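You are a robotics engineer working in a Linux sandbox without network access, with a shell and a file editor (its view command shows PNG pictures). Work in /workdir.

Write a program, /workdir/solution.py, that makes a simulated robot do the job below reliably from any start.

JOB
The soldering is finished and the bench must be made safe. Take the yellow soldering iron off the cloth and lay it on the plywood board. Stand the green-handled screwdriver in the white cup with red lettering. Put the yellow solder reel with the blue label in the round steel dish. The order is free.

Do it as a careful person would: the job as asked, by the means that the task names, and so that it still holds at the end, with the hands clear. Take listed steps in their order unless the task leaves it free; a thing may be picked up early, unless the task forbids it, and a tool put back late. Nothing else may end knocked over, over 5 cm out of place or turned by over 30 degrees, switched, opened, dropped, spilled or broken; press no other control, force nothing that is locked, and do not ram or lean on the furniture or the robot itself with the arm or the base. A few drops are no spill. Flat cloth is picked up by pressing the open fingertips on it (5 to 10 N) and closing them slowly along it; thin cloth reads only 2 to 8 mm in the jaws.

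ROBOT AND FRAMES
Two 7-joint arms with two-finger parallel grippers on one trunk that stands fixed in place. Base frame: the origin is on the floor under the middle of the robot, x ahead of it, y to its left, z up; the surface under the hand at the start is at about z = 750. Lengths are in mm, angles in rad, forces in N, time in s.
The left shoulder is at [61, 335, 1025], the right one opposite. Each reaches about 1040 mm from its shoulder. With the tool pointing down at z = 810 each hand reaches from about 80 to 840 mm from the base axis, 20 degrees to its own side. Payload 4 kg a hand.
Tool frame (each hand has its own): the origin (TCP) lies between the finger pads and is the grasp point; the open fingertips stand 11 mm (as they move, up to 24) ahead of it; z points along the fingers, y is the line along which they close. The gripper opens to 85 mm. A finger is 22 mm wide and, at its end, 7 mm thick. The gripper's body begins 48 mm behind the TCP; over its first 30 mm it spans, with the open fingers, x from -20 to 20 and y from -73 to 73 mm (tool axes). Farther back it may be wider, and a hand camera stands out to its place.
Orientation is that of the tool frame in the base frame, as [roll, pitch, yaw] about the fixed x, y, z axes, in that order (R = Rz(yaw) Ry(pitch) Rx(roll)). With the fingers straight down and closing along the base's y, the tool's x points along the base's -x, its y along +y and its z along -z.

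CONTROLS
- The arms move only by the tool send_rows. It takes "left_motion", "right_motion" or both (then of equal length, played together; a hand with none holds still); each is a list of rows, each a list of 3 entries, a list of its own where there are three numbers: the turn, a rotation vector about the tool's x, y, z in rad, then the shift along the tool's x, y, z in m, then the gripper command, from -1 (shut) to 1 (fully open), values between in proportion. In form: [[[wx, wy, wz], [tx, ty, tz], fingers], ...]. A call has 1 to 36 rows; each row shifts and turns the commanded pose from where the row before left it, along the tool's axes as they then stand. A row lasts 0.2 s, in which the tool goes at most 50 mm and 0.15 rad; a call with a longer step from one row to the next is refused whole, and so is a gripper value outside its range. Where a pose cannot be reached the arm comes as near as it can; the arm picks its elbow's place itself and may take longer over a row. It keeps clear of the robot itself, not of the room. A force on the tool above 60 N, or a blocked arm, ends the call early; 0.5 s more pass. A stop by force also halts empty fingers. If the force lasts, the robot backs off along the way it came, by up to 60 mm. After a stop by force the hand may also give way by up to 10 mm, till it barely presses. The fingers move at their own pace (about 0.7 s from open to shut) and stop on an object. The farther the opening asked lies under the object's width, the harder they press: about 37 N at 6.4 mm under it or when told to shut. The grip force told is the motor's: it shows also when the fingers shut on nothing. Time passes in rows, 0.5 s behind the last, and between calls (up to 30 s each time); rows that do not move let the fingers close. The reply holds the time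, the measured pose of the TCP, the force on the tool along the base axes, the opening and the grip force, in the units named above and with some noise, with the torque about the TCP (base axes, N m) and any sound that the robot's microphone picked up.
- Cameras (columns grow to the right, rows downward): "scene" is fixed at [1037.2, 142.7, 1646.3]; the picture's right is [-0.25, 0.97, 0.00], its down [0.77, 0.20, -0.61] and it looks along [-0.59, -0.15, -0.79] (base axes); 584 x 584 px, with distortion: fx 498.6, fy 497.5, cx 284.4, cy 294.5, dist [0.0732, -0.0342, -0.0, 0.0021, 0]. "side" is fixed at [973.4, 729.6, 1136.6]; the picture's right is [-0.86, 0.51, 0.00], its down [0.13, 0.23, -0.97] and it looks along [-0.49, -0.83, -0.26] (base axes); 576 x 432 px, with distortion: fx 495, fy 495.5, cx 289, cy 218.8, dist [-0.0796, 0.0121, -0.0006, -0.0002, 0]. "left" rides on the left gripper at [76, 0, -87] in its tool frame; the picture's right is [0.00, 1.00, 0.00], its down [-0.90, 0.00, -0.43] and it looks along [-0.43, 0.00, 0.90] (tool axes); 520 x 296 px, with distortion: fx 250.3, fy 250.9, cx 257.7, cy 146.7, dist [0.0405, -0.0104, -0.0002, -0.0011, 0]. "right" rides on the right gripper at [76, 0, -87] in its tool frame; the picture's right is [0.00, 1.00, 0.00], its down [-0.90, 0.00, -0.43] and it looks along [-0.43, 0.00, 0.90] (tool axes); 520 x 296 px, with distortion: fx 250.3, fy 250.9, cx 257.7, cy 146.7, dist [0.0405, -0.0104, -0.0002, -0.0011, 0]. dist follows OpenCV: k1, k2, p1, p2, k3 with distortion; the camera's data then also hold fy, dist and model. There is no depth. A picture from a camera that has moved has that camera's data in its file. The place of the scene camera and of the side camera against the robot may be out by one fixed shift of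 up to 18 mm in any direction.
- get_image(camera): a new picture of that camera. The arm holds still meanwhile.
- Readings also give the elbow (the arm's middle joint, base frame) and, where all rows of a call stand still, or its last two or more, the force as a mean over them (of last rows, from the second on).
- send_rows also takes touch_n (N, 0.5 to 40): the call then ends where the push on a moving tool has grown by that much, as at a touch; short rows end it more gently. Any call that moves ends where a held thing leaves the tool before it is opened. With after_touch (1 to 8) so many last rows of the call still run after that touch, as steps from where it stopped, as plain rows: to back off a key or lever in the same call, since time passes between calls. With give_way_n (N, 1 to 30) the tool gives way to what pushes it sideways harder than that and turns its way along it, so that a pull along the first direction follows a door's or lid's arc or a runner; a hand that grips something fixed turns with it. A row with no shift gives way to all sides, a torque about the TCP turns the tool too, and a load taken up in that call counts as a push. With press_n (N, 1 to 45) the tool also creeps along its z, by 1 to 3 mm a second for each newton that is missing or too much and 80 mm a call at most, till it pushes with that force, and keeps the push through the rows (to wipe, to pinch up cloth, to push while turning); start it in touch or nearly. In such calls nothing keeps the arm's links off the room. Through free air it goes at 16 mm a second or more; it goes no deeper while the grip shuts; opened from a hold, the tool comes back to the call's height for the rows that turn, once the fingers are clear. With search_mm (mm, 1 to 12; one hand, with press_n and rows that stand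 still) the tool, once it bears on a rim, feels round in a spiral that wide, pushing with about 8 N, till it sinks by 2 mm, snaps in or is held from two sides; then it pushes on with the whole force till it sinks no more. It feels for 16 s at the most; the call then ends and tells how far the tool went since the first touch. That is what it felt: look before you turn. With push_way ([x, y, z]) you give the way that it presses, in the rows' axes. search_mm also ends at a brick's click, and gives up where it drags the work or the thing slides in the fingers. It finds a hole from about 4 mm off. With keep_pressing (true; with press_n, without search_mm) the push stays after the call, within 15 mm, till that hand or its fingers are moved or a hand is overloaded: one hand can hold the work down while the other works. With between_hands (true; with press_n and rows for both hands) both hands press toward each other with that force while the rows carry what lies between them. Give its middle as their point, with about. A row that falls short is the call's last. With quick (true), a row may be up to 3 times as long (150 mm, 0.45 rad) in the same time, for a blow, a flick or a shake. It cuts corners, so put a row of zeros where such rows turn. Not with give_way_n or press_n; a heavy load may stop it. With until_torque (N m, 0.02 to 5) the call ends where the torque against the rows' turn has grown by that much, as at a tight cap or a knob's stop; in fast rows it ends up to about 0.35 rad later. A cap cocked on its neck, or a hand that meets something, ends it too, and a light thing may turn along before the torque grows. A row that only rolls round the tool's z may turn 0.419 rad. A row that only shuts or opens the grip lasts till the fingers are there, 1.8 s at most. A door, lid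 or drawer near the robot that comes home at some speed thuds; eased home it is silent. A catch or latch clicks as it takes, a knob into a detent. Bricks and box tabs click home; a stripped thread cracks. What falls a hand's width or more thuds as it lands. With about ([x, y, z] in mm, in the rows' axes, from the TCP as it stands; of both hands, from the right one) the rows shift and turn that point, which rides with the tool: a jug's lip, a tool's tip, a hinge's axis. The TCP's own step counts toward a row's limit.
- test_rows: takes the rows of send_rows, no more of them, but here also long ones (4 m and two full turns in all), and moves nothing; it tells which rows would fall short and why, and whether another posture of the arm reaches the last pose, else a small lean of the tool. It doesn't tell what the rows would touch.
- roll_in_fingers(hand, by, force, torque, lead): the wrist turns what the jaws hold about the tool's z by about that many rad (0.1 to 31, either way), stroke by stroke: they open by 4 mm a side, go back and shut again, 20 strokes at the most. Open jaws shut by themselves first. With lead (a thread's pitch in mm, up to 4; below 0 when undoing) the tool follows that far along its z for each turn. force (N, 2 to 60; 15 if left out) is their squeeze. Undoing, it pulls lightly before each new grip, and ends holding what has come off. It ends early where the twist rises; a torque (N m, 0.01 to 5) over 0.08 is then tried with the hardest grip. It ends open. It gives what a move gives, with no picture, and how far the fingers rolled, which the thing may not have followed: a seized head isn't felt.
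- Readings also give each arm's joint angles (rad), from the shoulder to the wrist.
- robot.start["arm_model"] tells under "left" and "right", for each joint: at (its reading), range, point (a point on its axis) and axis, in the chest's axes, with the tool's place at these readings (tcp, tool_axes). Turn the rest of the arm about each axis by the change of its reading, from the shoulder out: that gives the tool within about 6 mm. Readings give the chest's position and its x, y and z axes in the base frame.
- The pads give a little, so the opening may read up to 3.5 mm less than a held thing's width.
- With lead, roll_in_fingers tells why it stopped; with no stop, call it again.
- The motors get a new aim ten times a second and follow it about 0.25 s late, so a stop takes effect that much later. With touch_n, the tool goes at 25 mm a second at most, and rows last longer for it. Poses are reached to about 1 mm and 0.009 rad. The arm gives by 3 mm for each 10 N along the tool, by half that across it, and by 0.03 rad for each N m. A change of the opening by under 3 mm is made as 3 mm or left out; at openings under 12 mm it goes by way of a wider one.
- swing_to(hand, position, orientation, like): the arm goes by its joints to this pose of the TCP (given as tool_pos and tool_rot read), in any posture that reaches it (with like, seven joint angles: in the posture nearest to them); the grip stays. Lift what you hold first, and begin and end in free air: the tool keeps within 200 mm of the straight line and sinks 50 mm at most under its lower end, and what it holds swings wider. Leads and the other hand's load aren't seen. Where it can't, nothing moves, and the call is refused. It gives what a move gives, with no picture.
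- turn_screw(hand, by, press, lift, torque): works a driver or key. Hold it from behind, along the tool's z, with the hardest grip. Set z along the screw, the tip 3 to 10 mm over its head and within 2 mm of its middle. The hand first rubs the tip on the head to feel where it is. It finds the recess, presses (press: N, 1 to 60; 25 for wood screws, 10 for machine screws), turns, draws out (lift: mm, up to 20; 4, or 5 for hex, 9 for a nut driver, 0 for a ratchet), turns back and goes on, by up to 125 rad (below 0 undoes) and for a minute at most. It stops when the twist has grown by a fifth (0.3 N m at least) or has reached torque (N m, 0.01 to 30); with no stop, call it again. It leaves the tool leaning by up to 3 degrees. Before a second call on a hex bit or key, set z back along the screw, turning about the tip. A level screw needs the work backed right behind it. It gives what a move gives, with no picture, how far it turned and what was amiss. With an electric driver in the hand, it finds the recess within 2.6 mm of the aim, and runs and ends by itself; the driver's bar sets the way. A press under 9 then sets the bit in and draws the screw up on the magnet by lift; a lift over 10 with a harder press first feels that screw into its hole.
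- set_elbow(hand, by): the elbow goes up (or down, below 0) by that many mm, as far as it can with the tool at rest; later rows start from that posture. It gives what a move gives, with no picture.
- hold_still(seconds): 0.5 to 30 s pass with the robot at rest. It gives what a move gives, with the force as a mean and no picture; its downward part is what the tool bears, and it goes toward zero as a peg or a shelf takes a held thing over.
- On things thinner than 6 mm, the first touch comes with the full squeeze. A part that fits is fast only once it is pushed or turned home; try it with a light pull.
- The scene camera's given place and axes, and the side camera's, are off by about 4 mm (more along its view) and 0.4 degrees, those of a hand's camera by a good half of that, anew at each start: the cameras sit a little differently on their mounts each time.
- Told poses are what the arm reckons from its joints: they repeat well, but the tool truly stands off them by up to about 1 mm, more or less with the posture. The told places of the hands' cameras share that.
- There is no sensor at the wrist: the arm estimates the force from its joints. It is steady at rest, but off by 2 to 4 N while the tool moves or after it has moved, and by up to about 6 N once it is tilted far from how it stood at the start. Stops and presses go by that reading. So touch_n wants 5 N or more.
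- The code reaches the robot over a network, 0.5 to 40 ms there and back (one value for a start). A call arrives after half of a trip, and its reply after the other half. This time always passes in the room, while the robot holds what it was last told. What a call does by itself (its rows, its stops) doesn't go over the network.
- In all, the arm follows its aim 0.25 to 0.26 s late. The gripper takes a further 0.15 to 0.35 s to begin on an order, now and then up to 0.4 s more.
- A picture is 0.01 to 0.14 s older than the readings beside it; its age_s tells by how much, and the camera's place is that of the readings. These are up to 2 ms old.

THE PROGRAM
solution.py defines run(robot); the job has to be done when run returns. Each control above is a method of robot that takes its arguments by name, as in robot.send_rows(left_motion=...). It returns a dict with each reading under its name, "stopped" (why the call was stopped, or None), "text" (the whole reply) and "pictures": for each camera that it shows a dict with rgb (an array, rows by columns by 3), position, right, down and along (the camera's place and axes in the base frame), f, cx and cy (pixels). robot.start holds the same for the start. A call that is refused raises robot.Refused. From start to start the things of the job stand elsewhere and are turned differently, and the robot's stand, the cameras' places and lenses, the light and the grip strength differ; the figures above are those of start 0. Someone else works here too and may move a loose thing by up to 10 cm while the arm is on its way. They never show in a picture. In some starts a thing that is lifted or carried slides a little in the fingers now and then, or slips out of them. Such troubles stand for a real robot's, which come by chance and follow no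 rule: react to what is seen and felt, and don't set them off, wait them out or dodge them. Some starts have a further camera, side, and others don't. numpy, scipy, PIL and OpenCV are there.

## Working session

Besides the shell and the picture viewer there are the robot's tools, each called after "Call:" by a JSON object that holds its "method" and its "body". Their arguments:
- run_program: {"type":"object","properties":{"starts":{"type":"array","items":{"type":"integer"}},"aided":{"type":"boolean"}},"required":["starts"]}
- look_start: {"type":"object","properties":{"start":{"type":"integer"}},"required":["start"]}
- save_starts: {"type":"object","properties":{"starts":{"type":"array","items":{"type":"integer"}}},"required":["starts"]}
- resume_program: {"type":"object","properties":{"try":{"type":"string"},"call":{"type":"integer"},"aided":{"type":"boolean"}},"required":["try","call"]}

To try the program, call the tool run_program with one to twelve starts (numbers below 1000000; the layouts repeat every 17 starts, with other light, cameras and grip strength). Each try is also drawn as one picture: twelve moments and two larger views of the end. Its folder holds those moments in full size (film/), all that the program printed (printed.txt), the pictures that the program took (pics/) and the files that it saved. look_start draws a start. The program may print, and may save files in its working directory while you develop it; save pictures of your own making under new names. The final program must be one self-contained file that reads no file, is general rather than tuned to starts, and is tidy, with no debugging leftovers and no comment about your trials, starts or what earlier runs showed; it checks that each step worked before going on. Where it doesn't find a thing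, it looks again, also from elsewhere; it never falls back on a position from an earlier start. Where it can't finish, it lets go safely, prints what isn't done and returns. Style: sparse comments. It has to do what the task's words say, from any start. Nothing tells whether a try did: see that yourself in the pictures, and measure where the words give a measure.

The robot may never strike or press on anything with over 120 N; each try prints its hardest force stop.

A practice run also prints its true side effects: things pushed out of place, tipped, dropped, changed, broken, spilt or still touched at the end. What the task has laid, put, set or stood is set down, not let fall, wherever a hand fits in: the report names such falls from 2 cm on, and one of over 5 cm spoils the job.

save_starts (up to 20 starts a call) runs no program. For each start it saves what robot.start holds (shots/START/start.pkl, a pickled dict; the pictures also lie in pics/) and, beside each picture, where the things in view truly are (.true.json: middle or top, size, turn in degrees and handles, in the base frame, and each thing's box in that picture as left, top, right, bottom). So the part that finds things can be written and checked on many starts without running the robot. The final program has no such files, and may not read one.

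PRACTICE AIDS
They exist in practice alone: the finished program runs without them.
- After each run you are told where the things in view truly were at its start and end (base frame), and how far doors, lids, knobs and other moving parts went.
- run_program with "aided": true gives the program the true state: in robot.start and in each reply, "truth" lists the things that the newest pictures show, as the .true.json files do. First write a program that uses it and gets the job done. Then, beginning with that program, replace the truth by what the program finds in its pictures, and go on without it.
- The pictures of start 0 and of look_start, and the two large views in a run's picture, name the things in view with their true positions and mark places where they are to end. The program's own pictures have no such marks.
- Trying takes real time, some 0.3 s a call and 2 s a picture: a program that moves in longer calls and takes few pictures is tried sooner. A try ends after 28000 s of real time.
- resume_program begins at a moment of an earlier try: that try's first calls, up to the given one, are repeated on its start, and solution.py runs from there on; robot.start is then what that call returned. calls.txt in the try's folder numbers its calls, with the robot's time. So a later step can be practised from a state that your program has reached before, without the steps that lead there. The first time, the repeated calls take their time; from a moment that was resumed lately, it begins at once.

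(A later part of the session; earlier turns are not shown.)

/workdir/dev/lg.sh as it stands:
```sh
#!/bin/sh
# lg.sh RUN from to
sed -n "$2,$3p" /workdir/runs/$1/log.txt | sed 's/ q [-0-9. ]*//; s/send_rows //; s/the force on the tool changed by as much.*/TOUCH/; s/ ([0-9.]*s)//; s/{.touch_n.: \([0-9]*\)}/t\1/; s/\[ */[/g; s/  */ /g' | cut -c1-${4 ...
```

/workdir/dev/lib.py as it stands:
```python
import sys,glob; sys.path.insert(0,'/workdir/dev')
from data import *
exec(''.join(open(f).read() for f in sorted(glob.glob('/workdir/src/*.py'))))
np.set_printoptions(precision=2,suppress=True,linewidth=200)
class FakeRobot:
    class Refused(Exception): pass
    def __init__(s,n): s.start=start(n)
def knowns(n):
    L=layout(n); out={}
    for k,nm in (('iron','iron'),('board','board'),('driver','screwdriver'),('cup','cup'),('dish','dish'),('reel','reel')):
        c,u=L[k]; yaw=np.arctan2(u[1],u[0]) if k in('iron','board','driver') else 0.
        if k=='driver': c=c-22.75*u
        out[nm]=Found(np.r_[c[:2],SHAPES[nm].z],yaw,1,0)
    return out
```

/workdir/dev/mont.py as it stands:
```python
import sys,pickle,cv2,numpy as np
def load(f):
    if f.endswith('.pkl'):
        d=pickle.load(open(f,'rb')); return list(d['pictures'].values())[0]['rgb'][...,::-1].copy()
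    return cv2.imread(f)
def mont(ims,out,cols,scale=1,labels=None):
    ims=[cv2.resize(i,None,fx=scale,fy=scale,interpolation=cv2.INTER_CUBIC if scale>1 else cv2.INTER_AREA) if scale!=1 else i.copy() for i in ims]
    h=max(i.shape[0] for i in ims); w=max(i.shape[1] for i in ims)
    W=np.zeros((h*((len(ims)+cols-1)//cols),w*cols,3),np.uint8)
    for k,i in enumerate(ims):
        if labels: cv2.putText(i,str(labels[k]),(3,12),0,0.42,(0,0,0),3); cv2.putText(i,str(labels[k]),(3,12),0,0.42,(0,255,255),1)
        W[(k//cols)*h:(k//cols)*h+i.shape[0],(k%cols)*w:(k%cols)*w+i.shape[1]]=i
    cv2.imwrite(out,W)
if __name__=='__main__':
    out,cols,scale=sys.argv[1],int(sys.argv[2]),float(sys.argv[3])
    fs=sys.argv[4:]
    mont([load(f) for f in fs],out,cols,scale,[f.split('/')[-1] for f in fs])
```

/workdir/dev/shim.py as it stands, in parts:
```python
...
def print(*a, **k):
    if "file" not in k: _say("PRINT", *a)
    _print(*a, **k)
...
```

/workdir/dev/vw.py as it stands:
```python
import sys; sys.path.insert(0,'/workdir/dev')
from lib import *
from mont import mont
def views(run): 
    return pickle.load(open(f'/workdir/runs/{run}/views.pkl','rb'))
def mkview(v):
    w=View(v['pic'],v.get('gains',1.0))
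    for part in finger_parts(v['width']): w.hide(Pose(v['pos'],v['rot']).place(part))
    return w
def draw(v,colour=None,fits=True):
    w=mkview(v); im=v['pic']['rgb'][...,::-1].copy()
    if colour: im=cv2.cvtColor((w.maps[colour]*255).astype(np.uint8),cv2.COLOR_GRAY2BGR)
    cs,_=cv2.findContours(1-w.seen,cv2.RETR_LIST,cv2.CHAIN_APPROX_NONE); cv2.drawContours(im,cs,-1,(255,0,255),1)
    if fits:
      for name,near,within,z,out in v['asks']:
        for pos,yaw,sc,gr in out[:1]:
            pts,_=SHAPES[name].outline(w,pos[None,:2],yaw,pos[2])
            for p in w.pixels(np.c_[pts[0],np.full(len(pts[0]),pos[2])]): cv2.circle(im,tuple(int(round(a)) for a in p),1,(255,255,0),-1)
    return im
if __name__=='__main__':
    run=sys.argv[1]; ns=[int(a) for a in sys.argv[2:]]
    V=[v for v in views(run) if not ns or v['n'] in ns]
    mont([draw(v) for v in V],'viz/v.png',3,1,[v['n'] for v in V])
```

Call:
{"method": "run_program", "body": {"starts": [57,58,59,60,61,62,63,64,65,66], "aided": true}}

```text
start 57: the program ran to its end; ended at 242 s after 111 calls; force stops 0; side effects: none; picture: runs/029_start57/film.png
truly, at the start (base frame, mm): soldering iron middle [804.0, 115.0, 762.0], turned 90.0 degrees; plywood work board middle [644.0, 30.0, 761.0], turned 90.0 degrees; green screwdriver middle [372.0, 158.0, 756.0], turned 175.0 degrees; white tool cup middle [293.0, -241.0, 803.0], turned -104.0 degrees; solder reel middle [271.0, 94.0, 763.0], turned -86.0 degrees; steel parts dish middle [390.0, 34.0, 757.0], turned 70.0 degrees; red screwdriver middle [525.0, 225.0, 756.0], turned 160.0 degrees; steel tweezers middle [514.0, -110.0, 754.0], turned 93.0 degrees; tweezers leg middle [520.0, -120.0, 754.0], turned to -0.0 degrees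 (shut 0.0, open 5.0); black board brush middle [505.0, 65.0, 758.0], turned 87.0 degrees; flux tin middle [330.0, -350.0, 760.0], turned 90.0 degrees; pale phone mid-frame middle [540.0, -330.0, 753.0], turned 95.0 degrees; red glue box middle [625.0, 410.0, 810.0], turned 95.0 degrees; dark phone mid-frame middle [300.0, 450.0, 753.0], turned 90.0 degrees; red tool kit box middle [640.0, 402.0, 771.0], turned 84.0 degrees
truly, at the end (base frame, mm): soldering iron middle [642.0, 24.0, 778.0], turned 91.0 degrees; plywood work board middle [644.0, 30.0, 761.0], turned 90.0 degrees; green screwdriver middle [287.0, -238.0, 795.0], turned -123.0 degrees; white tool cup middle [293.0, -241.0, 803.0], turned -104.0 degrees; solder reel middle [376.0, 38.0, 768.0], turned -107.0 degrees; steel parts dish middle [391.0, 33.0, 757.0], turned 69.0 degrees; dark phone mid-frame middle [300.0, 450.0, 753.0], turned 90.0 degrees; flux tin middle [330.0, -350.0, 760.0], turned 90.0 degrees; white adaptor box middle [515.0, -600.0, 780.0], turned 86.0 degrees; red glue box middle [625.0, 410.0, 810.0], turned 95.0 degrees; pale phone mid-frame middle [540.0, -330.0, 753.0], turned 95.0 degrees
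truly, parts that move: tweezers leg turns from 0 (shut) to 5 (open) degrees: -0 at the start, -0 to -0 on the way, -0 at the end
All three things are in their places.

start 58: the program ran to its end; ended at 295 s after 142 calls; force stops 0; side effects: none; picture: runs/029_start58/film.png
truly, at the start (base frame, mm): soldering iron middle [804.0, 115.0, 762.0], turned 90.0 degrees; plywood work board middle [644.0, 30.0, 761.0], turned 90.0 degrees; green screwdriver middle [283.0, -216.0, 756.0], turned -150.0 degrees; white tool cup middle [391.0, -113.0, 803.0], turned 90.0 degrees; solder reel middle [372.0, 243.0, 763.0], turned -126.0 degrees; steel parts dish middle [355.0, 141.0, 757.0], turned -172.0 degrees; red glue box middle [625.0, 410.0, 810.0], turned 95.0 degrees; red screwdriver middle [525.0, 225.0, 756.0], turned 160.0 degrees; steel tweezers middle [514.0, -110.0, 754.0], turned 93.0 degrees; tweezers leg middle [520.0, -120.0, 754.0], turned to -0.0 degrees (shut 0.0, open 5.0); red tool kit box middle [640.0, 402.0, 771.0], turned 84.0 degrees; black board brush middle [505.0, 65.0, 758.0], turned 87.0 degrees; dark phone mid-frame middle [300.0, 450.0, 753.0], turned 90.0 degrees; white usb cable middle [674.0, 440.0, 754.0]; pale phone mid-frame middle [540.0, -330.0, 753.0], turned 95.0 degrees; flux tin middle [330.0, -350.0, 760.0], turned 90.0 degrees
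truly, at the end (base frame, mm): soldering iron middle [642.0, 22.0, 778.0], turned 92.0 degrees; plywood work board middle [644.0, 30.0, 761.0], turned 90.0 degrees; green screwdriver middle [371.0, -132.0, 809.0], turned 45.0 degrees; white tool cup middle [391.0, -113.0, 803.0], turned 90.0 degrees; solder reel middle [345.0, 152.0, 768.0], turned -132.0 degrees; steel parts dish middle [356.0, 142.0, 757.0], turned -172.0 degrees; dark phone mid-frame middle [300.0, 450.0, 753.0], turned 90.0 degrees; flux tin middle [330.0, -350.0, 760.0], turned 90.0 degrees; white adaptor box middle [515.0, -600.0, 780.0], turned 86.0 degrees; red glue box middle [625.0, 410.0, 810.0], turned 95.0 degrees; pale phone mid-frame middle [540.0, -330.0, 753.0], turned 95.0 degrees
truly, parts that move: tweezers leg turns from 0 (shut) to 5 (open) degrees: -0 at the start, -0 to -0 on the way, -0 at the end
put_reel: the reel has moved
stand_screwdriver: it slipped out of the fingers
All three things are in their places.

start 59: the program ran to its end; ended at 577 s after 373 calls; force stops 0; side effects: none; picture: runs/029_start59/film.png
truly, at the start (base frame, mm): soldering iron middle [804.0, 115.0, 762.0], turned 90.0 degrees; plywood work board middle [644.0, 30.0, 761.0], turned 90.0 degrees; green screwdriver middle [272.0, 56.0, 756.0], turned 145.0 degrees; white tool cup middle [329.0, -115.0, 803.0], turned -41.0 degrees; solder reel middle [406.0, 405.0, 763.0], turned 176.0 degrees; steel parts dish middle [373.0, 13.0, 757.0], turned -81.0 degrees; steel tweezers middle [514.0, -110.0, 754.0], turned 93.0 degrees; tweezers leg middle [520.0, -120.0, 754.0], turned to -0.0 degrees (shut 0.0, open 5.0); black board brush middle [505.0, 65.0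, 758.0], turned 87.0 degrees; iron stand middle [733.0, -153.0, 792.0], turned 90.0 degrees; blue main board middle [735.0, -70.0, 751.0], turned 62.0 degrees; pale phone mid-frame middle [540.0, -330.0, 753.0], turned 95.0 degrees; brass wool middle [739.0, -153.0, 764.0], turned 90.0 degrees; red screwdriver middle [525.0, 225.0, 756.0], turned 160.0 degrees; phone battery middle [726.0, 56.0, 754.0], turned 87.0 degrees; flux tin middle [330.0, -350.0, 760.0], turned 90.0 degrees
truly, at the end (base frame, mm): soldering iron middle [642.0, 26.0, 778.0], turned 91.0 degrees; plywood work board middle [644.0, 30.0, 761.0], turned 90.0 degrees; green screwdriver middle [311.0, -92.0, 809.0], turned -66.0 degrees; white tool cup middle [329.0, -115.0, 803.0], turned -41.0 degrees; solder reel middle [352.0, 167.0, 763.0], turned 177.0 degrees; steel parts dish middle [373.0, 13.0, 757.0], turned -81.0 degrees; dark phone mid-frame middle [300.0, 450.0, 753.0], turned 90.0 degrees; flux tin middle [330.0, -350.0, 760.0], turned 90.0 degrees; white adaptor box middle [515.0, -600.0, 780.0], turned 86.0 degrees; red glue box middle [625.0, 410.0, 810.0], turned 95.0 degrees; pale phone mid-frame middle [540.0, -330.0, 753.0], turned 95.0 degrees
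truly, parts that move: tweezers leg turns from 0 (shut) to 5 (open) degrees: -0 at the start, -0 to -0 on the way, -0 at the end; counter drawer slides from 0 (shut) to 250 (open) mm: 0 at the start, 0 to 0 on the way, 0 at the end
put_reel: the reel could not be lined up with the dish
put_reel: the reel could not be lined up with the dish
put_reel: the load came down on something
put_reel: the reel could not be lined up with the dish
put_reel: the reel could not be lined up with the dish
put_reel: the reel could not be lined up with the dish
put_reel: the reel could not be lined up with the dish
put_reel: it slipped out of the fingers
put_reel: the reel could not be lined up with the dish
put_reel: the reel could not be lined up with the dish
Not done: put the solder reel in the steel dish

start 60: the program ran to its end; ended at 231 s after 109 calls; force stops 0; side effects: none; picture: runs/029_start60/film.png
truly, at the start (base frame, mm): soldering iron middle [804.0, 165.0, 762.0], turned 90.0 degrees; plywood work board middle [644.0, 80.0, 761.0], turned 90.0 degrees; green screwdriver middle [442.0, -166.0, 756.0], turned -117.0 degrees; white tool cup middle [276.0, -88.0, 803.0], turned 52.0 degrees; solder reel middle [396.0, 338.0, 763.0], turned 176.0 degrees; steel parts dish middle [333.0, 184.0, 757.0], turned -86.0 degrees; steel tweezers middle [514.0, -60.0, 754.0], turned 93.0 degrees; tweezers leg middle [520.0, -70.0, 754.0], turned to -0.0 degrees (shut 0.0, open 5.0); red screwdriver middle [525.0, 275.0, 756.0], turned 160.0 degrees; red glue box middle [625.0, 460.0, 810.0], turned 95.0 degrees; pale phone mid-frame middle [540.0, -280.0, 753.0], turned 95.0 degrees; flux tin middle [330.0, -300.0, 760.0], turned 90.0 degrees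; black board brush middle [505.0, 115.0, 758.0], turned 87.0 degrees; dark phone mid-frame middle [300.0, 500.0, 753.0], turned 90.0 degrees; red tool kit box middle [640.0, 452.0, 771.0], turned 84.0 degrees; iron stand middle [733.0, -103.0, 792.0], turned 90.0 degrees
truly, at the end (base frame, mm): soldering iron middle [642.0, 74.0, 778.0], turned 90.0 degrees; plywood work board middle [644.0, 80.0, 761.0], turned 90.0 degrees; green screwdriver middle [250.0, -101.0, 809.0], turned 25.0 degrees; white tool cup middle [276.0, -88.0, 803.0], turned 52.0 degrees; solder reel middle [339.0, 199.0, 768.0], turned 161.0 degrees; steel parts dish middle [334.0, 184.0, 757.0], turned -86.0 degrees; dark phone mid-frame middle [300.0, 500.0, 753.0], turned 90.0 degrees; white adaptor box middle [515.0, -550.0, 780.0], turned 86.0 degrees; flux tin middle [330.0, -300.0, 760.0], turned 90.0 degrees; red glue box middle [625.0, 460.0, 810.0], turned 95.0 degrees
truly, parts that move: tweezers leg turns from 0 (shut) to 5 (open) degrees: -0 at the start, -0 to -0 on the way, -0 at the end; counter drawer slides from 0 (shut) to 250 (open) mm: 0 at the start, 0 to 0 on the way, 0 at the end
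stand_screwdriver: it slipped out of the fingers
All three things are in their places.

start 61: the program ran to its end; ended at 212 s after 93 calls; force stops 0; side effects: none; picture: runs/029_start61/film.png
truly, at the start (base frame, mm): soldering iron middle [854.0, 115.0, 762.0], turned 90.0 degrees; plywood work board middle [694.0, 30.0, 761.0], turned 90.0 degrees; green screwdriver middle [334.0, 21.0, 756.0], turned 117.0 degrees; white tool cup middle [427.0, -227.0, 803.0], turned -30.0 degrees; solder reel middle [343.0, 141.0, 763.0], turned -117.0 degrees; steel parts dish middle [398.0, -90.0, 757.0], turned 105.0 degrees; flux tin middle [380.0, -350.0, 760.0], turned 90.0 degrees; steel tweezers middle [564.0, -110.0, 754.0], turned 93.0 degrees; tweezers leg middle [570.0, -120.0, 754.0], turned to -0.0 degrees (shut 0.0, open 5.0); pale phone mid-frame middle [590.0, -330.0, 753.0], turned 95.0 degrees; red screwdriver middle [575.0, 225.0, 756.0], turned 160.0 degrees; black board brush middle [555.0, 65.0, 758.0], turned 87.0 degrees
truly, at the end (base frame, mm): soldering iron middle [694.0, 27.0, 778.0], turned 93.0 degrees; plywood work board middle [694.0, 30.0, 761.0], turned 90.0 degrees; green screwdriver middle [430.0, -226.0, 795.0], turned 119.0 degrees; white tool cup middle [427.0, -227.0, 803.0], turned -30.0 degrees; solder reel middle [386.0, -83.0, 768.0], turned -117.0 degrees; steel parts dish middle [399.0, -89.0, 757.0], turned 105.0 degrees; dark phone mid-frame middle [350.0, 450.0, 753.0], turned 90.0 degrees; flux tin middle [380.0, -350.0, 760.0], turned 90.0 degrees; white adaptor box middle [565.0, -600.0, 780.0], turned 86.0 degrees
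truly, parts that move: tweezers leg turns from 0 (shut) to 5 (open) degrees: -0 at the start, -0 to -0 on the way, -0 at the end
All three things are in their places.

start 62: the program ran to its end; ended at 232 s after 109 calls; force stops 0; side effects: none; picture: runs/029_start62/film.png
truly, at the start (base frame, mm): soldering iron middle [804.0, 115.0, 762.0], turned 90.0 degrees; plywood work board middle [644.0, 30.0, 761.0], turned 90.0 degrees; green screwdriver middle [373.0, 50.0, 756.0], turned -88.0 degrees; white tool cup middle [336.0, -185.0, 803.0], turned -101.0 degrees; solder reel middle [253.0, 119.0, 763.0], turned 20.0 degrees; steel parts dish middle [280.0, -65.0, 757.0], turned 48.0 degrees; steel tweezers middle [514.0, -110.0, 754.0], turned 93.0 degrees; tweezers leg middle [520.0, -120.0, 754.0], turned to -0.0 degrees (shut 0.0, open 5.0); red screwdriver middle [525.0, 225.0, 756.0], turned 160.0 degrees; black board brush middle [505.0, 65.0, 758.0], turned 87.0 degrees; pale phone mid-frame middle [540.0, -330.0, 753.0], turned 95.0 degrees; red glue box middle [625.0, 410.0, 810.0], turned 95.0 degrees; flux tin middle [330.0, -350.0, 760.0], turned 90.0 degrees; iron stand middle [733.0, -153.0, 792.0], turned 90.0 degrees; dark phone mid-frame middle [300.0, 450.0, 753.0], turned 90.0 degrees; red tool kit box middle [640.0, 402.0, 771.0], turned 84.0 degrees
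truly, at the end (base frame, mm): soldering iron middle [643.0, 23.0, 778.0], turned 92.0 degrees; plywood work board middle [644.0, 30.0, 761.0], turned 90.0 degrees; green screwdriver middle [322.0, -159.0, 809.0], turned -64.0 degrees; white tool cup middle [336.0, -185.0, 803.0], turned -101.0 degrees; solder reel middle [289.0, -77.0, 768.0], turned 35.0 degrees; steel parts dish middle [280.0, -65.0, 757.0], turned 48.0 degrees; dark phone mid-frame middle [300.0, 450.0, 753.0], turned 90.0 degrees; flux tin middle [330.0, -350.0, 760.0], turned 90.0 degrees; white adaptor box middle [515.0, -600.0, 780.0], turned 86.0 degrees; red glue box middle [625.0, 410.0, 810.0], turned 95.0 degrees; pale phone mid-frame middle [540.0, -330.0, 753.0], turned 95.0 degrees
truly, parts that move: tweezers leg turns from 0 (shut) to 5 (open) degrees: -0 at the start, -0 to -0 on the way, -0 at the end
All three things are in their places.

start 63: the program ran to its end; ended at 249 s after 114 calls; force stops 0; side effects: none; picture: runs/029_start63/film.png
truly, at the start (base frame, mm): soldering iron middle [804.0, 165.0, 762.0], turned 90.0 degrees; plywood work board middle [644.0, 80.0, 761.0], turned 90.0 degrees; green screwdriver middle [456.0, -134.0, 756.0], turned 70.0 degrees; white tool cup middle [310.0, -101.0, 803.0], turned -117.0 degrees; solder reel middle [249.0, 176.0, 763.0], turned 138.0 degrees; steel parts dish middle [429.0, 361.0, 757.0], turned 131.0 degrees; steel tweezers middle [514.0, -60.0, 754.0], turned 93.0 degrees; tweezers leg middle [520.0, -70.0, 754.0], turned to -0.0 degrees (shut 0.0, open 5.0); red screwdriver middle [525.0, 275.0, 756.0], turned 160.0 degrees; black board brush middle [505.0, 115.0, 758.0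], turned 87.0 degrees; pale phone mid-frame middle [540.0, -280.0, 753.0], turned 95.0 degrees; red glue box middle [625.0, 460.0, 810.0], turned 95.0 degrees; flux tin middle [330.0, -300.0, 760.0], turned 90.0 degrees; iron stand middle [733.0, -103.0, 792.0], turned 90.0 degrees; brass wool middle [739.0, -103.0, 764.0], turned 90.0 degrees; red tool kit box middle [640.0, 452.0, 771.0], turned 84.0 degrees
truly, at the end (base frame, mm): soldering iron middle [644.0, 77.0, 778.0], turned 91.0 degrees; plywood work board middle [644.0, 80.0, 761.0], turned 90.0 degrees; green screwdriver middle [285.0, -113.0, 809.0], turned 26.0 degrees; white tool cup middle [310.0, -101.0, 803.0], turned -117.0 degrees; solder reel middle [443.0, 357.0, 768.0], turned 78.0 degrees; steel parts dish middle [429.0, 360.0, 757.0], turned 131.0 degrees; dark phone mid-frame middle [300.0, 500.0, 753.0], turned 90.0 degrees; white adaptor box middle [515.0, -550.0, 780.0], turned 86.0 degrees; flux tin middle [330.0, -300.0, 760.0], turned 90.0 degrees; red glue box middle [625.0, 460.0, 810.0], turned 95.0 degrees
truly, parts that move: tweezers leg turns from 0 (shut) to 5 (open) degrees: -0 at the start, -0 to -0 on the way, -0 at the end
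All three things are in their places.

start 64: the program ran to its end; ended at 277 s after 136 calls; force stops 0; side effects: none; picture: runs/029_start64/film.png
truly, at the start (base frame, mm): soldering iron middle [804.0, 165.0, 762.0], turned 90.0 degrees; plywood work board middle [644.0, 80.0, 761.0], turned 90.0 degrees; green screwdriver middle [255.0, 131.0, 756.0], turned 124.0 degrees; white tool cup middle [259.0, -21.0, 803.0], turned -117.0 degrees; solder reel middle [448.0, 517.0, 763.0], turned 168.0 degrees; steel parts dish middle [291.0, 307.0, 757.0], turned -24.0 degrees; steel tweezers middle [514.0, -60.0, 754.0], turned 93.0 degrees; tweezers leg middle [520.0, -70.0, 754.0], turned to -0.0 degrees (shut 0.0, open 5.0); black board brush middle [505.0, 115.0, 758.0], turned 87.0 degrees; red glue box middle [625.0, 460.0, 810.0], turned 95.0 degrees; dark phone mid-frame middle [300.0, 500.0, 753.0], turned 90.0 degrees; red screwdriver middle [525.0, 275.0, 756.0], turned 160.0 degrees
truly, at the end (base frame, mm): soldering iron middle [643.0, 78.0, 778.0], turned 92.0 degrees; plywood work board middle [644.0, 80.0, 761.0], turned 90.0 degrees; green screwdriver middle [234.0, -7.0, 809.0], turned -29.0 degrees; white tool cup middle [259.0, -21.0, 803.0], turned -117.0 degrees; solder reel middle [303.0, 317.0, 768.0], turned 129.0 degrees; steel parts dish middle [291.0, 307.0, 757.0], turned -24.0 degrees; dark phone mid-frame middle [300.0, 500.0, 753.0], turned 90.0 degrees; white adaptor box middle [515.0, -550.0, 780.0], turned 86.0 degrees; flux tin middle [330.0, -300.0, 760.0], turned 90.0 degrees; red glue box middle [625.0, 460.0, 810.0], turned 95.0 degrees
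truly, parts that move: tweezers leg turns from 0 (shut) to 5 (open) degrees: -0 at the start, -0 to -0 on the way, -0 at the end; red main switch turns from -12 (shut) to 12 (open) degrees: 12 at the start, 12 to 12 on the way, 12 at the end; speaker power key slides from 0 (shut) to 1 (open) mm: -0 at the start, -0 to -0 on the way, -0 at the end
put_reel: the reel has moved
All three things are in their places.

start 65: the program ran to its end; ended at 197 s after 90 calls; force stops 0; side effects: none; picture: runs/029_start65/film.png
truly, at the start (base frame, mm): soldering iron middle [804.0, 115.0, 762.0], turned 90.0 degrees; plywood work board middle [644.0, 30.0, 761.0], turned 90.0 degrees; green screwdriver middle [442.0, -189.0, 756.0], turned -83.0 degrees; white tool cup middle [263.0, -123.0, 803.0], turned 94.0 degrees; solder reel middle [279.0, 174.0, 763.0], turned 160.0 degrees; steel parts dish middle [413.0, 225.0, 757.0], turned -103.0 degrees; red screwdriver middle [525.0, 225.0, 756.0], turned 160.0 degrees; red glue box middle [625.0, 410.0, 810.0], turned 95.0 degrees; black board brush middle [505.0, 65.0, 758.0], turned 87.0 degrees; red tool kit box middle [640.0, 402.0, 771.0], turned 84.0 degrees; dark phone mid-frame middle [300.0, 450.0, 753.0], turned 90.0 degrees; white usb cable middle [674.0, 440.0, 754.0]; steel tweezers middle [514.0, -110.0, 754.0], turned 93.0 degrees; tweezers leg middle [520.0, -120.0, 754.0], turned to -0.0 degrees (shut 0.0, open 5.0); small green sensor board middle [722.0, 111.0, 757.0], turned 100.0 degrees; white charger middle [754.0, 388.0, 762.0], turned 180.0 degrees
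truly, at the end (base frame, mm): soldering iron middle [644.0, 28.0, 778.0], turned 91.0 degrees; plywood work board middle [644.0, 30.0, 761.0], turned 90.0 degrees; green screwdriver middle [242.0, -104.0, 809.0], turned -56.0 degrees; white tool cup middle [263.0, -123.0, 803.0], turned 94.0 degrees; solder reel middle [418.0, 239.0, 768.0], turned 160.0 degrees; steel parts dish middle [413.0, 225.0, 757.0], turned -103.0 degrees; dark phone mid-frame middle [300.0, 450.0, 753.0], turned 90.0 degrees; flux tin middle [330.0, -350.0, 760.0], turned 90.0 degrees; white adaptor box middle [515.0, -600.0, 780.0], turned 86.0 degrees; red glue box middle [625.0, 410.0, 810.0], turned 95.0 degrees; pale phone mid-frame middle [540.0, -330.0, 753.0], turned 95.0 degrees
truly, parts that move: tweezers leg turns from 0 (shut) to 5 (open) degrees: -0 at the start, -0 to -0 on the way, -0 at the end
All three things are in their places.

start 66: the program ran to its end; ended at 354 s after 160 calls; force stops 0; side effects: none; picture: runs/029_start66/film.png
truly, at the start (base frame, mm): soldering iron middle [854.0, 65.0, 762.0], turned 90.0 degrees; plywood work board middle [694.0, -20.0, 761.0], turned 90.0 degrees; green screwdriver middle [455.0, -15.0, 756.0], turned -164.0 degrees; white tool cup middle [427.0, -279.0, 803.0], turned 139.0 degrees; solder reel middle [463.0, 101.0, 763.0], turned 14.0 degrees; steel parts dish middle [308.0, 208.0, 757.0], turned -111.0 degrees; steel tweezers middle [564.0, -160.0, 754.0], turned 93.0 degrees; tweezers leg middle [570.0, -170.0, 754.0], turned to -0.0 degrees (shut 0.0, open 5.0); black board brush middle [555.0, 15.0, 758.0], turned 87.0 degrees; flux tin middle [380.0, -400.0, 760.0], turned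 90.0 degrees; red screwdriver middle [575.0, 175.0, 756.0], turned 160.0 degrees; pale phone mid-frame middle [590.0, -380.0, 753.0], turned 95.0 degrees
truly, at the end (base frame, mm): soldering iron middle [694.0, -29.0, 778.0], turned 89.0 degrees; plywood work board middle [694.0, -20.0, 761.0], turned 90.0 degrees; green screwdriver middle [425.0, -309.0, 809.0], turned 90.0 degrees; white tool cup middle [427.0, -279.0, 803.0], turned 139.0 degrees; solder reel middle [316.0, 199.0, 768.0], turned 45.0 degrees; steel parts dish middle [306.0, 209.0, 757.0], turned -111.0 degrees; flux tin middle [380.0, -400.0, 760.0], turned 90.0 degrees; dark phone mid-frame middle [350.0, 400.0, 753.0], turned 90.0 degrees; white adaptor box middle [565.0, -650.0, 780.0], turned 86.0 degrees
truly, parts that move: tweezers leg turns from 0 (shut) to 5 (open) degrees: -0 at the start, -0 to -0 on the way, -0 at the end; far board screw turns from 0 (shut) to 360 (open) degrees: 0 at the start, 0 to 0 on the way, 0 at the end
lay_iron: it slipped out of the fingers
stand_screwdriver: it slipped out of the fingers
All three things are in their places.
```

```bash
cd /workdir && N=$(grep -n "== put_reel" runs/029_start59/log.txt | head -1 | cut -d: -f1); dev/lg.sh 029_start59 $N $((N+48)) 130 | grep -v "see fixed\|see 4 \|see 5 \|== ->\|set_elbow"; for r in 57 61; do echo == $r; dev/lg.sh 029_start$r 1 500 130 | tail -28 | head -21; done
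```

```text
 96.9 == put_reel
 105.1 #35 left 10 [345.2 19.1 931.1] F [1.6 -0.3 -0.6] w 85.1
 105.1 see 36 dish [375.1 12.6]@0 s0.96 g1.0
 111.3 #37 left 12 [380.6 398.4 942.3] F [-0.5 -1.5 -0.8] w 85.1
 111.3 see 38 reel [406.8 390.4]@0 s0.88 g-0.8
 114.2 #39 left 4 [406.3 389.8 893.2] F [-0.1 -0.3 -1. ] w 85.1
 115.2 #40 left 1 [406.3 389.8 893.2] F [0.1 -0.4 -0.8] w 76.3
 115.2 see 41 reel [406.5 390. ]@0 s0.84 g-0.7
 118.8 #42 left 14 t8 [406.6 389.6 826.9] F [0.2 -0.6 -0.1] w 76.3
 118.8 see 43 reel [406.2 389.9]@0 s0.74 g-0.5
 120.1 #44 left 3 t8 [406. 390.2 815.1] F [-1.5 -0.7 0.9] w 76.3
 122.1 #45 left 7 t8 [406.3 389.9 782.8] F [-2.1 -0.1 0.3] w 76.3
 122.1 see 46 reel [406. 390.]@0 s0.77 g-0.1
 123.9 #47 left 1 [406.2 390.1 782.8] F [-2. -0.1 0.6] w 51.3
 125.5 #48 left 5 [405.9 390.2 818.2] F [0.6 -1.4 -2. ] w 51.3
 129.9 #49 left 19 [345.3 63.7 822.7] F [-0.4 0.8 -1.2] w 51.3
 129.9 #50 TRUE reel[353, 77, 803]@146t0
 129.9 see 50 dish [374.5 10.7]@0 s0.96 g0.9
 130.9 #51 left 1 [351. 52.6 815.4] F [-0.3 0.4 -1.3] w 51.3
 130.9 #52 TRUE reel[359, 66, 795]@146t0
 130.9 see 52 dish [374. 11.3]@0 s0.92 g0.7
 130.9 see 52 reel [351.3 52.1]@0 s0.24 g-0.4
 132.4 #53 left 3 [344.1 62.7 823. ] F [1. 0.1 -1.2] w 51.3
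 132.4 #54 TRUE reel[352, 75, 799]@147t1
 132.4 see 54 dish [374.5 10.9]@0 s0.95 g0.9
 133.4 #55 left 1 [351.1 53.2 816. ] F [-0.3 1.9 -1.6] w 51.3
 133.4 #56 TRUE reel[359, 66, 792]@147t1
 133.4 see 56 dish [374.2 11.2]@0 s0.86 g0.8
 133.4 see 56 reel [352.8 50.4]@0 s0.20 g-1.4
 134.8 #57 left 3 [344.6 62.5 823. ] F [-0.2 -0.4 -1.7] w 51.3
 134.8 #58 TRUE reel[352, 76, 799]@147t1
 134.8 see 58 dish [374.5 10.9]@0 s0.95 g0.9
 135.9 #59 left 1 [351.1 52.9 815.2] F [-0.1 0.7 -1.3] w 51.3
 135.9 #60 TRUE reel[358, 65, 791]@147t1
 135.9 see 60 dish [374. 11.4]@0 s0.85 g0.8
 135.9 see 60 reel [352.4 50.1]@0 s0.18 g-1.3
 137.3 #61 left 3 [343.7 62.7 823.2] F [-0.3 0. -2. ] w 51.3
 137.3 #62 TRUE reel[352, 75, 799]@146t1
 137.3 see 62 dish [374.4 10.9]@0 s0.95 g0.9
 138.3 #63 left 1 [350.9 52.7 815.1] F [-0.4 -0.6 -2.7] w 51.3
 138.3 #64 TRUE reel[359, 66, 791]@147t1
 138.3 see 64 dish [374.1 11.4]@0 s0.85 g0.8
 138.3 see 64 reel [352.6 50. ]@0 s0.22 g-1.3
== 57
 216.7 #97 right 33 [296.1 -166.5 983. ] F [2. 2.1 0.6] w 14.3
 216.7 #98 TRUE screwdriver[296, -182, 938]@97t85
 216.7 inhand 98 droop 0 [26.4 -0.1 37.6] [26.8 -0.4 39.3]
 216.7 see 98 cup [292.6 -240.1]@0 s0.95 g0.7
 218.6 #99 right 4 [291.8 -210.2 969. ] F [2.1 1.5 0.5] w 14.3
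 218.6 #100 TRUE screwdriver[291, -225, 924]@99t85
 218.6 inhand 100 droop 0 [26.4 -0.1 37.6] [27. -0.8 39. ]
 218.6 see 100 cup [292.8 -240. ]@0 s0.99 g0.6
 222.3 #101 right 14 t8 [293.4 -247.3 912.1] F [2.3 0.3 0.7] w 14.3
 222.3 #102 TRUE screwdriver[293, -262, 867]@99t85
 222.3 inhand 102 droop 0 [26.4 -0.1 37.6] [27.2 -0.5 38.9]
 222.3 see 102 cup [292.2 -241.6]@0 s0.73 g0.4
 224.7 #103 right 7 t8 [291.8 -251.9 882.5] F [0.5 -0.1 1.5] w 14.3
 228.4 #104 right 23 t6 [292.2 -250.3 854.7] F [2.2 0.4 1.5] w 14.3stopped in row 16 (right hand): TOUCH
 229.6 #105 right 1 [292.2 -250.3 854.7] F [2. 0.3 0.8] w 21.1
 231.7 #106 right 8 [292.1 -170.2 915. ] F [2.3 -0.9 -0.3] w 21.1
 231.7 == -> stand_screwdriver 
 231.7 == screwdriver_is_in_cup
 231.7 #107 TRUE screwdriver[287, -238, 795]@-123t86
 231.7 see 107 cup [292.1 -245.7]@0 s0.36 g-0.1
 233.7 #108 right 1 [292. -170. 914.9] F [2.3 -0.7 -0.2] w 85.2
== 61
 187.5 #79 right 4 [472.1 -290.8 980.1] F [1.6 -1.4 -1.1] w 14.0
 187.5 #80 TRUE screwdriver[465, -277, 936]@92t90
 187.5 inhand 80 droop 0 [29. 0. 38.6] [26.3 -1. 38.7]
 187.5 see 80 cup [434. -231.9]@0 s0.84 g-0.0
 189.2 #81 right 3 [447. -255.7 972. ] F [1.1 -2. -0.6] w 14.0
 189.2 #82 TRUE screwdriver[440, -242, 927]@48t90
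 189.2 inhand 82 droop 0 [28.6 0. 38.4] [27. -0.6 39.2]
 189.2 see 82 cup [433.5 -231. ]@0 s0.81 g0.1
 192.9 #83 right 14 t8 [428.4 -221.8 913.6] F [1.5 -2. -0.7] w 14.0
 192.9 #84 TRUE screwdriver[421, -208, 869]@54t90
 192.9 inhand 84 droop 0 [29. 0. 38.6] [26.5 -0.3 39.2]
 192.9 see 84 cup [434.1 -232. ]@0 s0.66 g-0.7
 195.1 #85 right 6 t8 [428.3 -222.1 884.6] F [1.7 -1. 0.1] w 14.0
 199.2 #86 right 22 t6 [428.3 -221. 854.6] F [2.3 -1.2 -0.3] w 14.0stopped in row 18 (right hand): TOUCH
 200.3 #87 right 1 [428.3 -221. 854.5] F [2.4 -1.1 -0.6] w 21.6
 202.4 #88 right 8 [468.4 -290.7 914.2] F [1.4 -0.8 -0.8] w 21.6
 202.4 == -> stand_screwdriver 
 202.4 == screwdriver_is_in_cup
 202.4 #89 TRUE screwdriver[430, -226, 795]@119t134
 202.4 see 89 cup [433. -232.]@0 s0.76 g-1.5
 204.2 #90 right 1 [468.2 -290.3 914. ] F [1.3 -0.8 -0.7] w 85.2
```

```bash
cd /workdir && python3 - <<'E'
import sys; sys.path.insert(0,'/workdir/dev')
from vw import *
V={v['n']:v for v in views('029_start59')}
print(V[52]['gains'])
ims=[]
ns=[46,52,56]+[n for n,v in V.items() if any(a[0]=='reel' and a[2]==25 for a in v['asks'])][5:6]
for c in (None,'blue','yellow'):
    ims+=[cv2.resize(draw(V[n],c)[80:280,160:360],None,fx=2,fy=2) for n in ns]
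mont(ims,'viz/v.png',4,1,ns*3)
raw=V[52]['pic']['rgb']
for y in range(160,235,8): print(y,raw[y,235],raw[y,245],raw[y,275])
E
grep -h "see.*reel" runs/029*/log.txt runs/025*/log.txt | grep -v fixed | awk '{print $(NF-2)}' | sort | uniq -c | awk '{printf "%s:%s ",$2,$1}'
```

```text
[0.99 1.   1.02]
160 [237 195  59] [230 189  78] [220 176  52]
168 [ 85 106 156] [ 85 106 157] [ 98 114 147]
176 [107 120 166] [112 122 164] [185 188 193]
184 [130 136 170] [141 143 175] [165 165 165]
192 [155 152 176] [175 167 189] [225 220 212]
200 [182 169 180] [226 213 200] [241 236 220]
208 [213 195 198] [250 247 242] [118 125 158]
216 [247 238 236] [249 248 247] [115 121 158]
224 [250 250 248] [250 243 243] [116 123 157]
232 [250 249 248] [244 235 237] [115 125 161]
227:1 5:9 s0.16:1 s0.17:2 s0.18:4 s0.19:1 s0.20:7 s0.21:3 s0.22:7 s0.23:4 s0.24:6 s0.25:6 s0.26:1 s0.27:2 s0.28:1 s0.29:1 s0.35:2 s0.38:1 s0.46:1 s0.50:1 s0.53:1 s0.54:2 s0.60:2 s0.62:1 s0.65:2 s0.70:1 s0.74:3 s0.75:1 s0.76:3 s0.77:6 s0.78:3 s0.79:3 s0.80:3 s0.81:1 s0.82:2 s0.83:4 s0.84:8 s0.85:10 s0.86:17 s0.87:16 s0.88:17 s0.89:23 s0.90:21 s0.91:9 s0.92:9 s0.93:2 s0.94:1 s0.95:2 s0.96:2 
```

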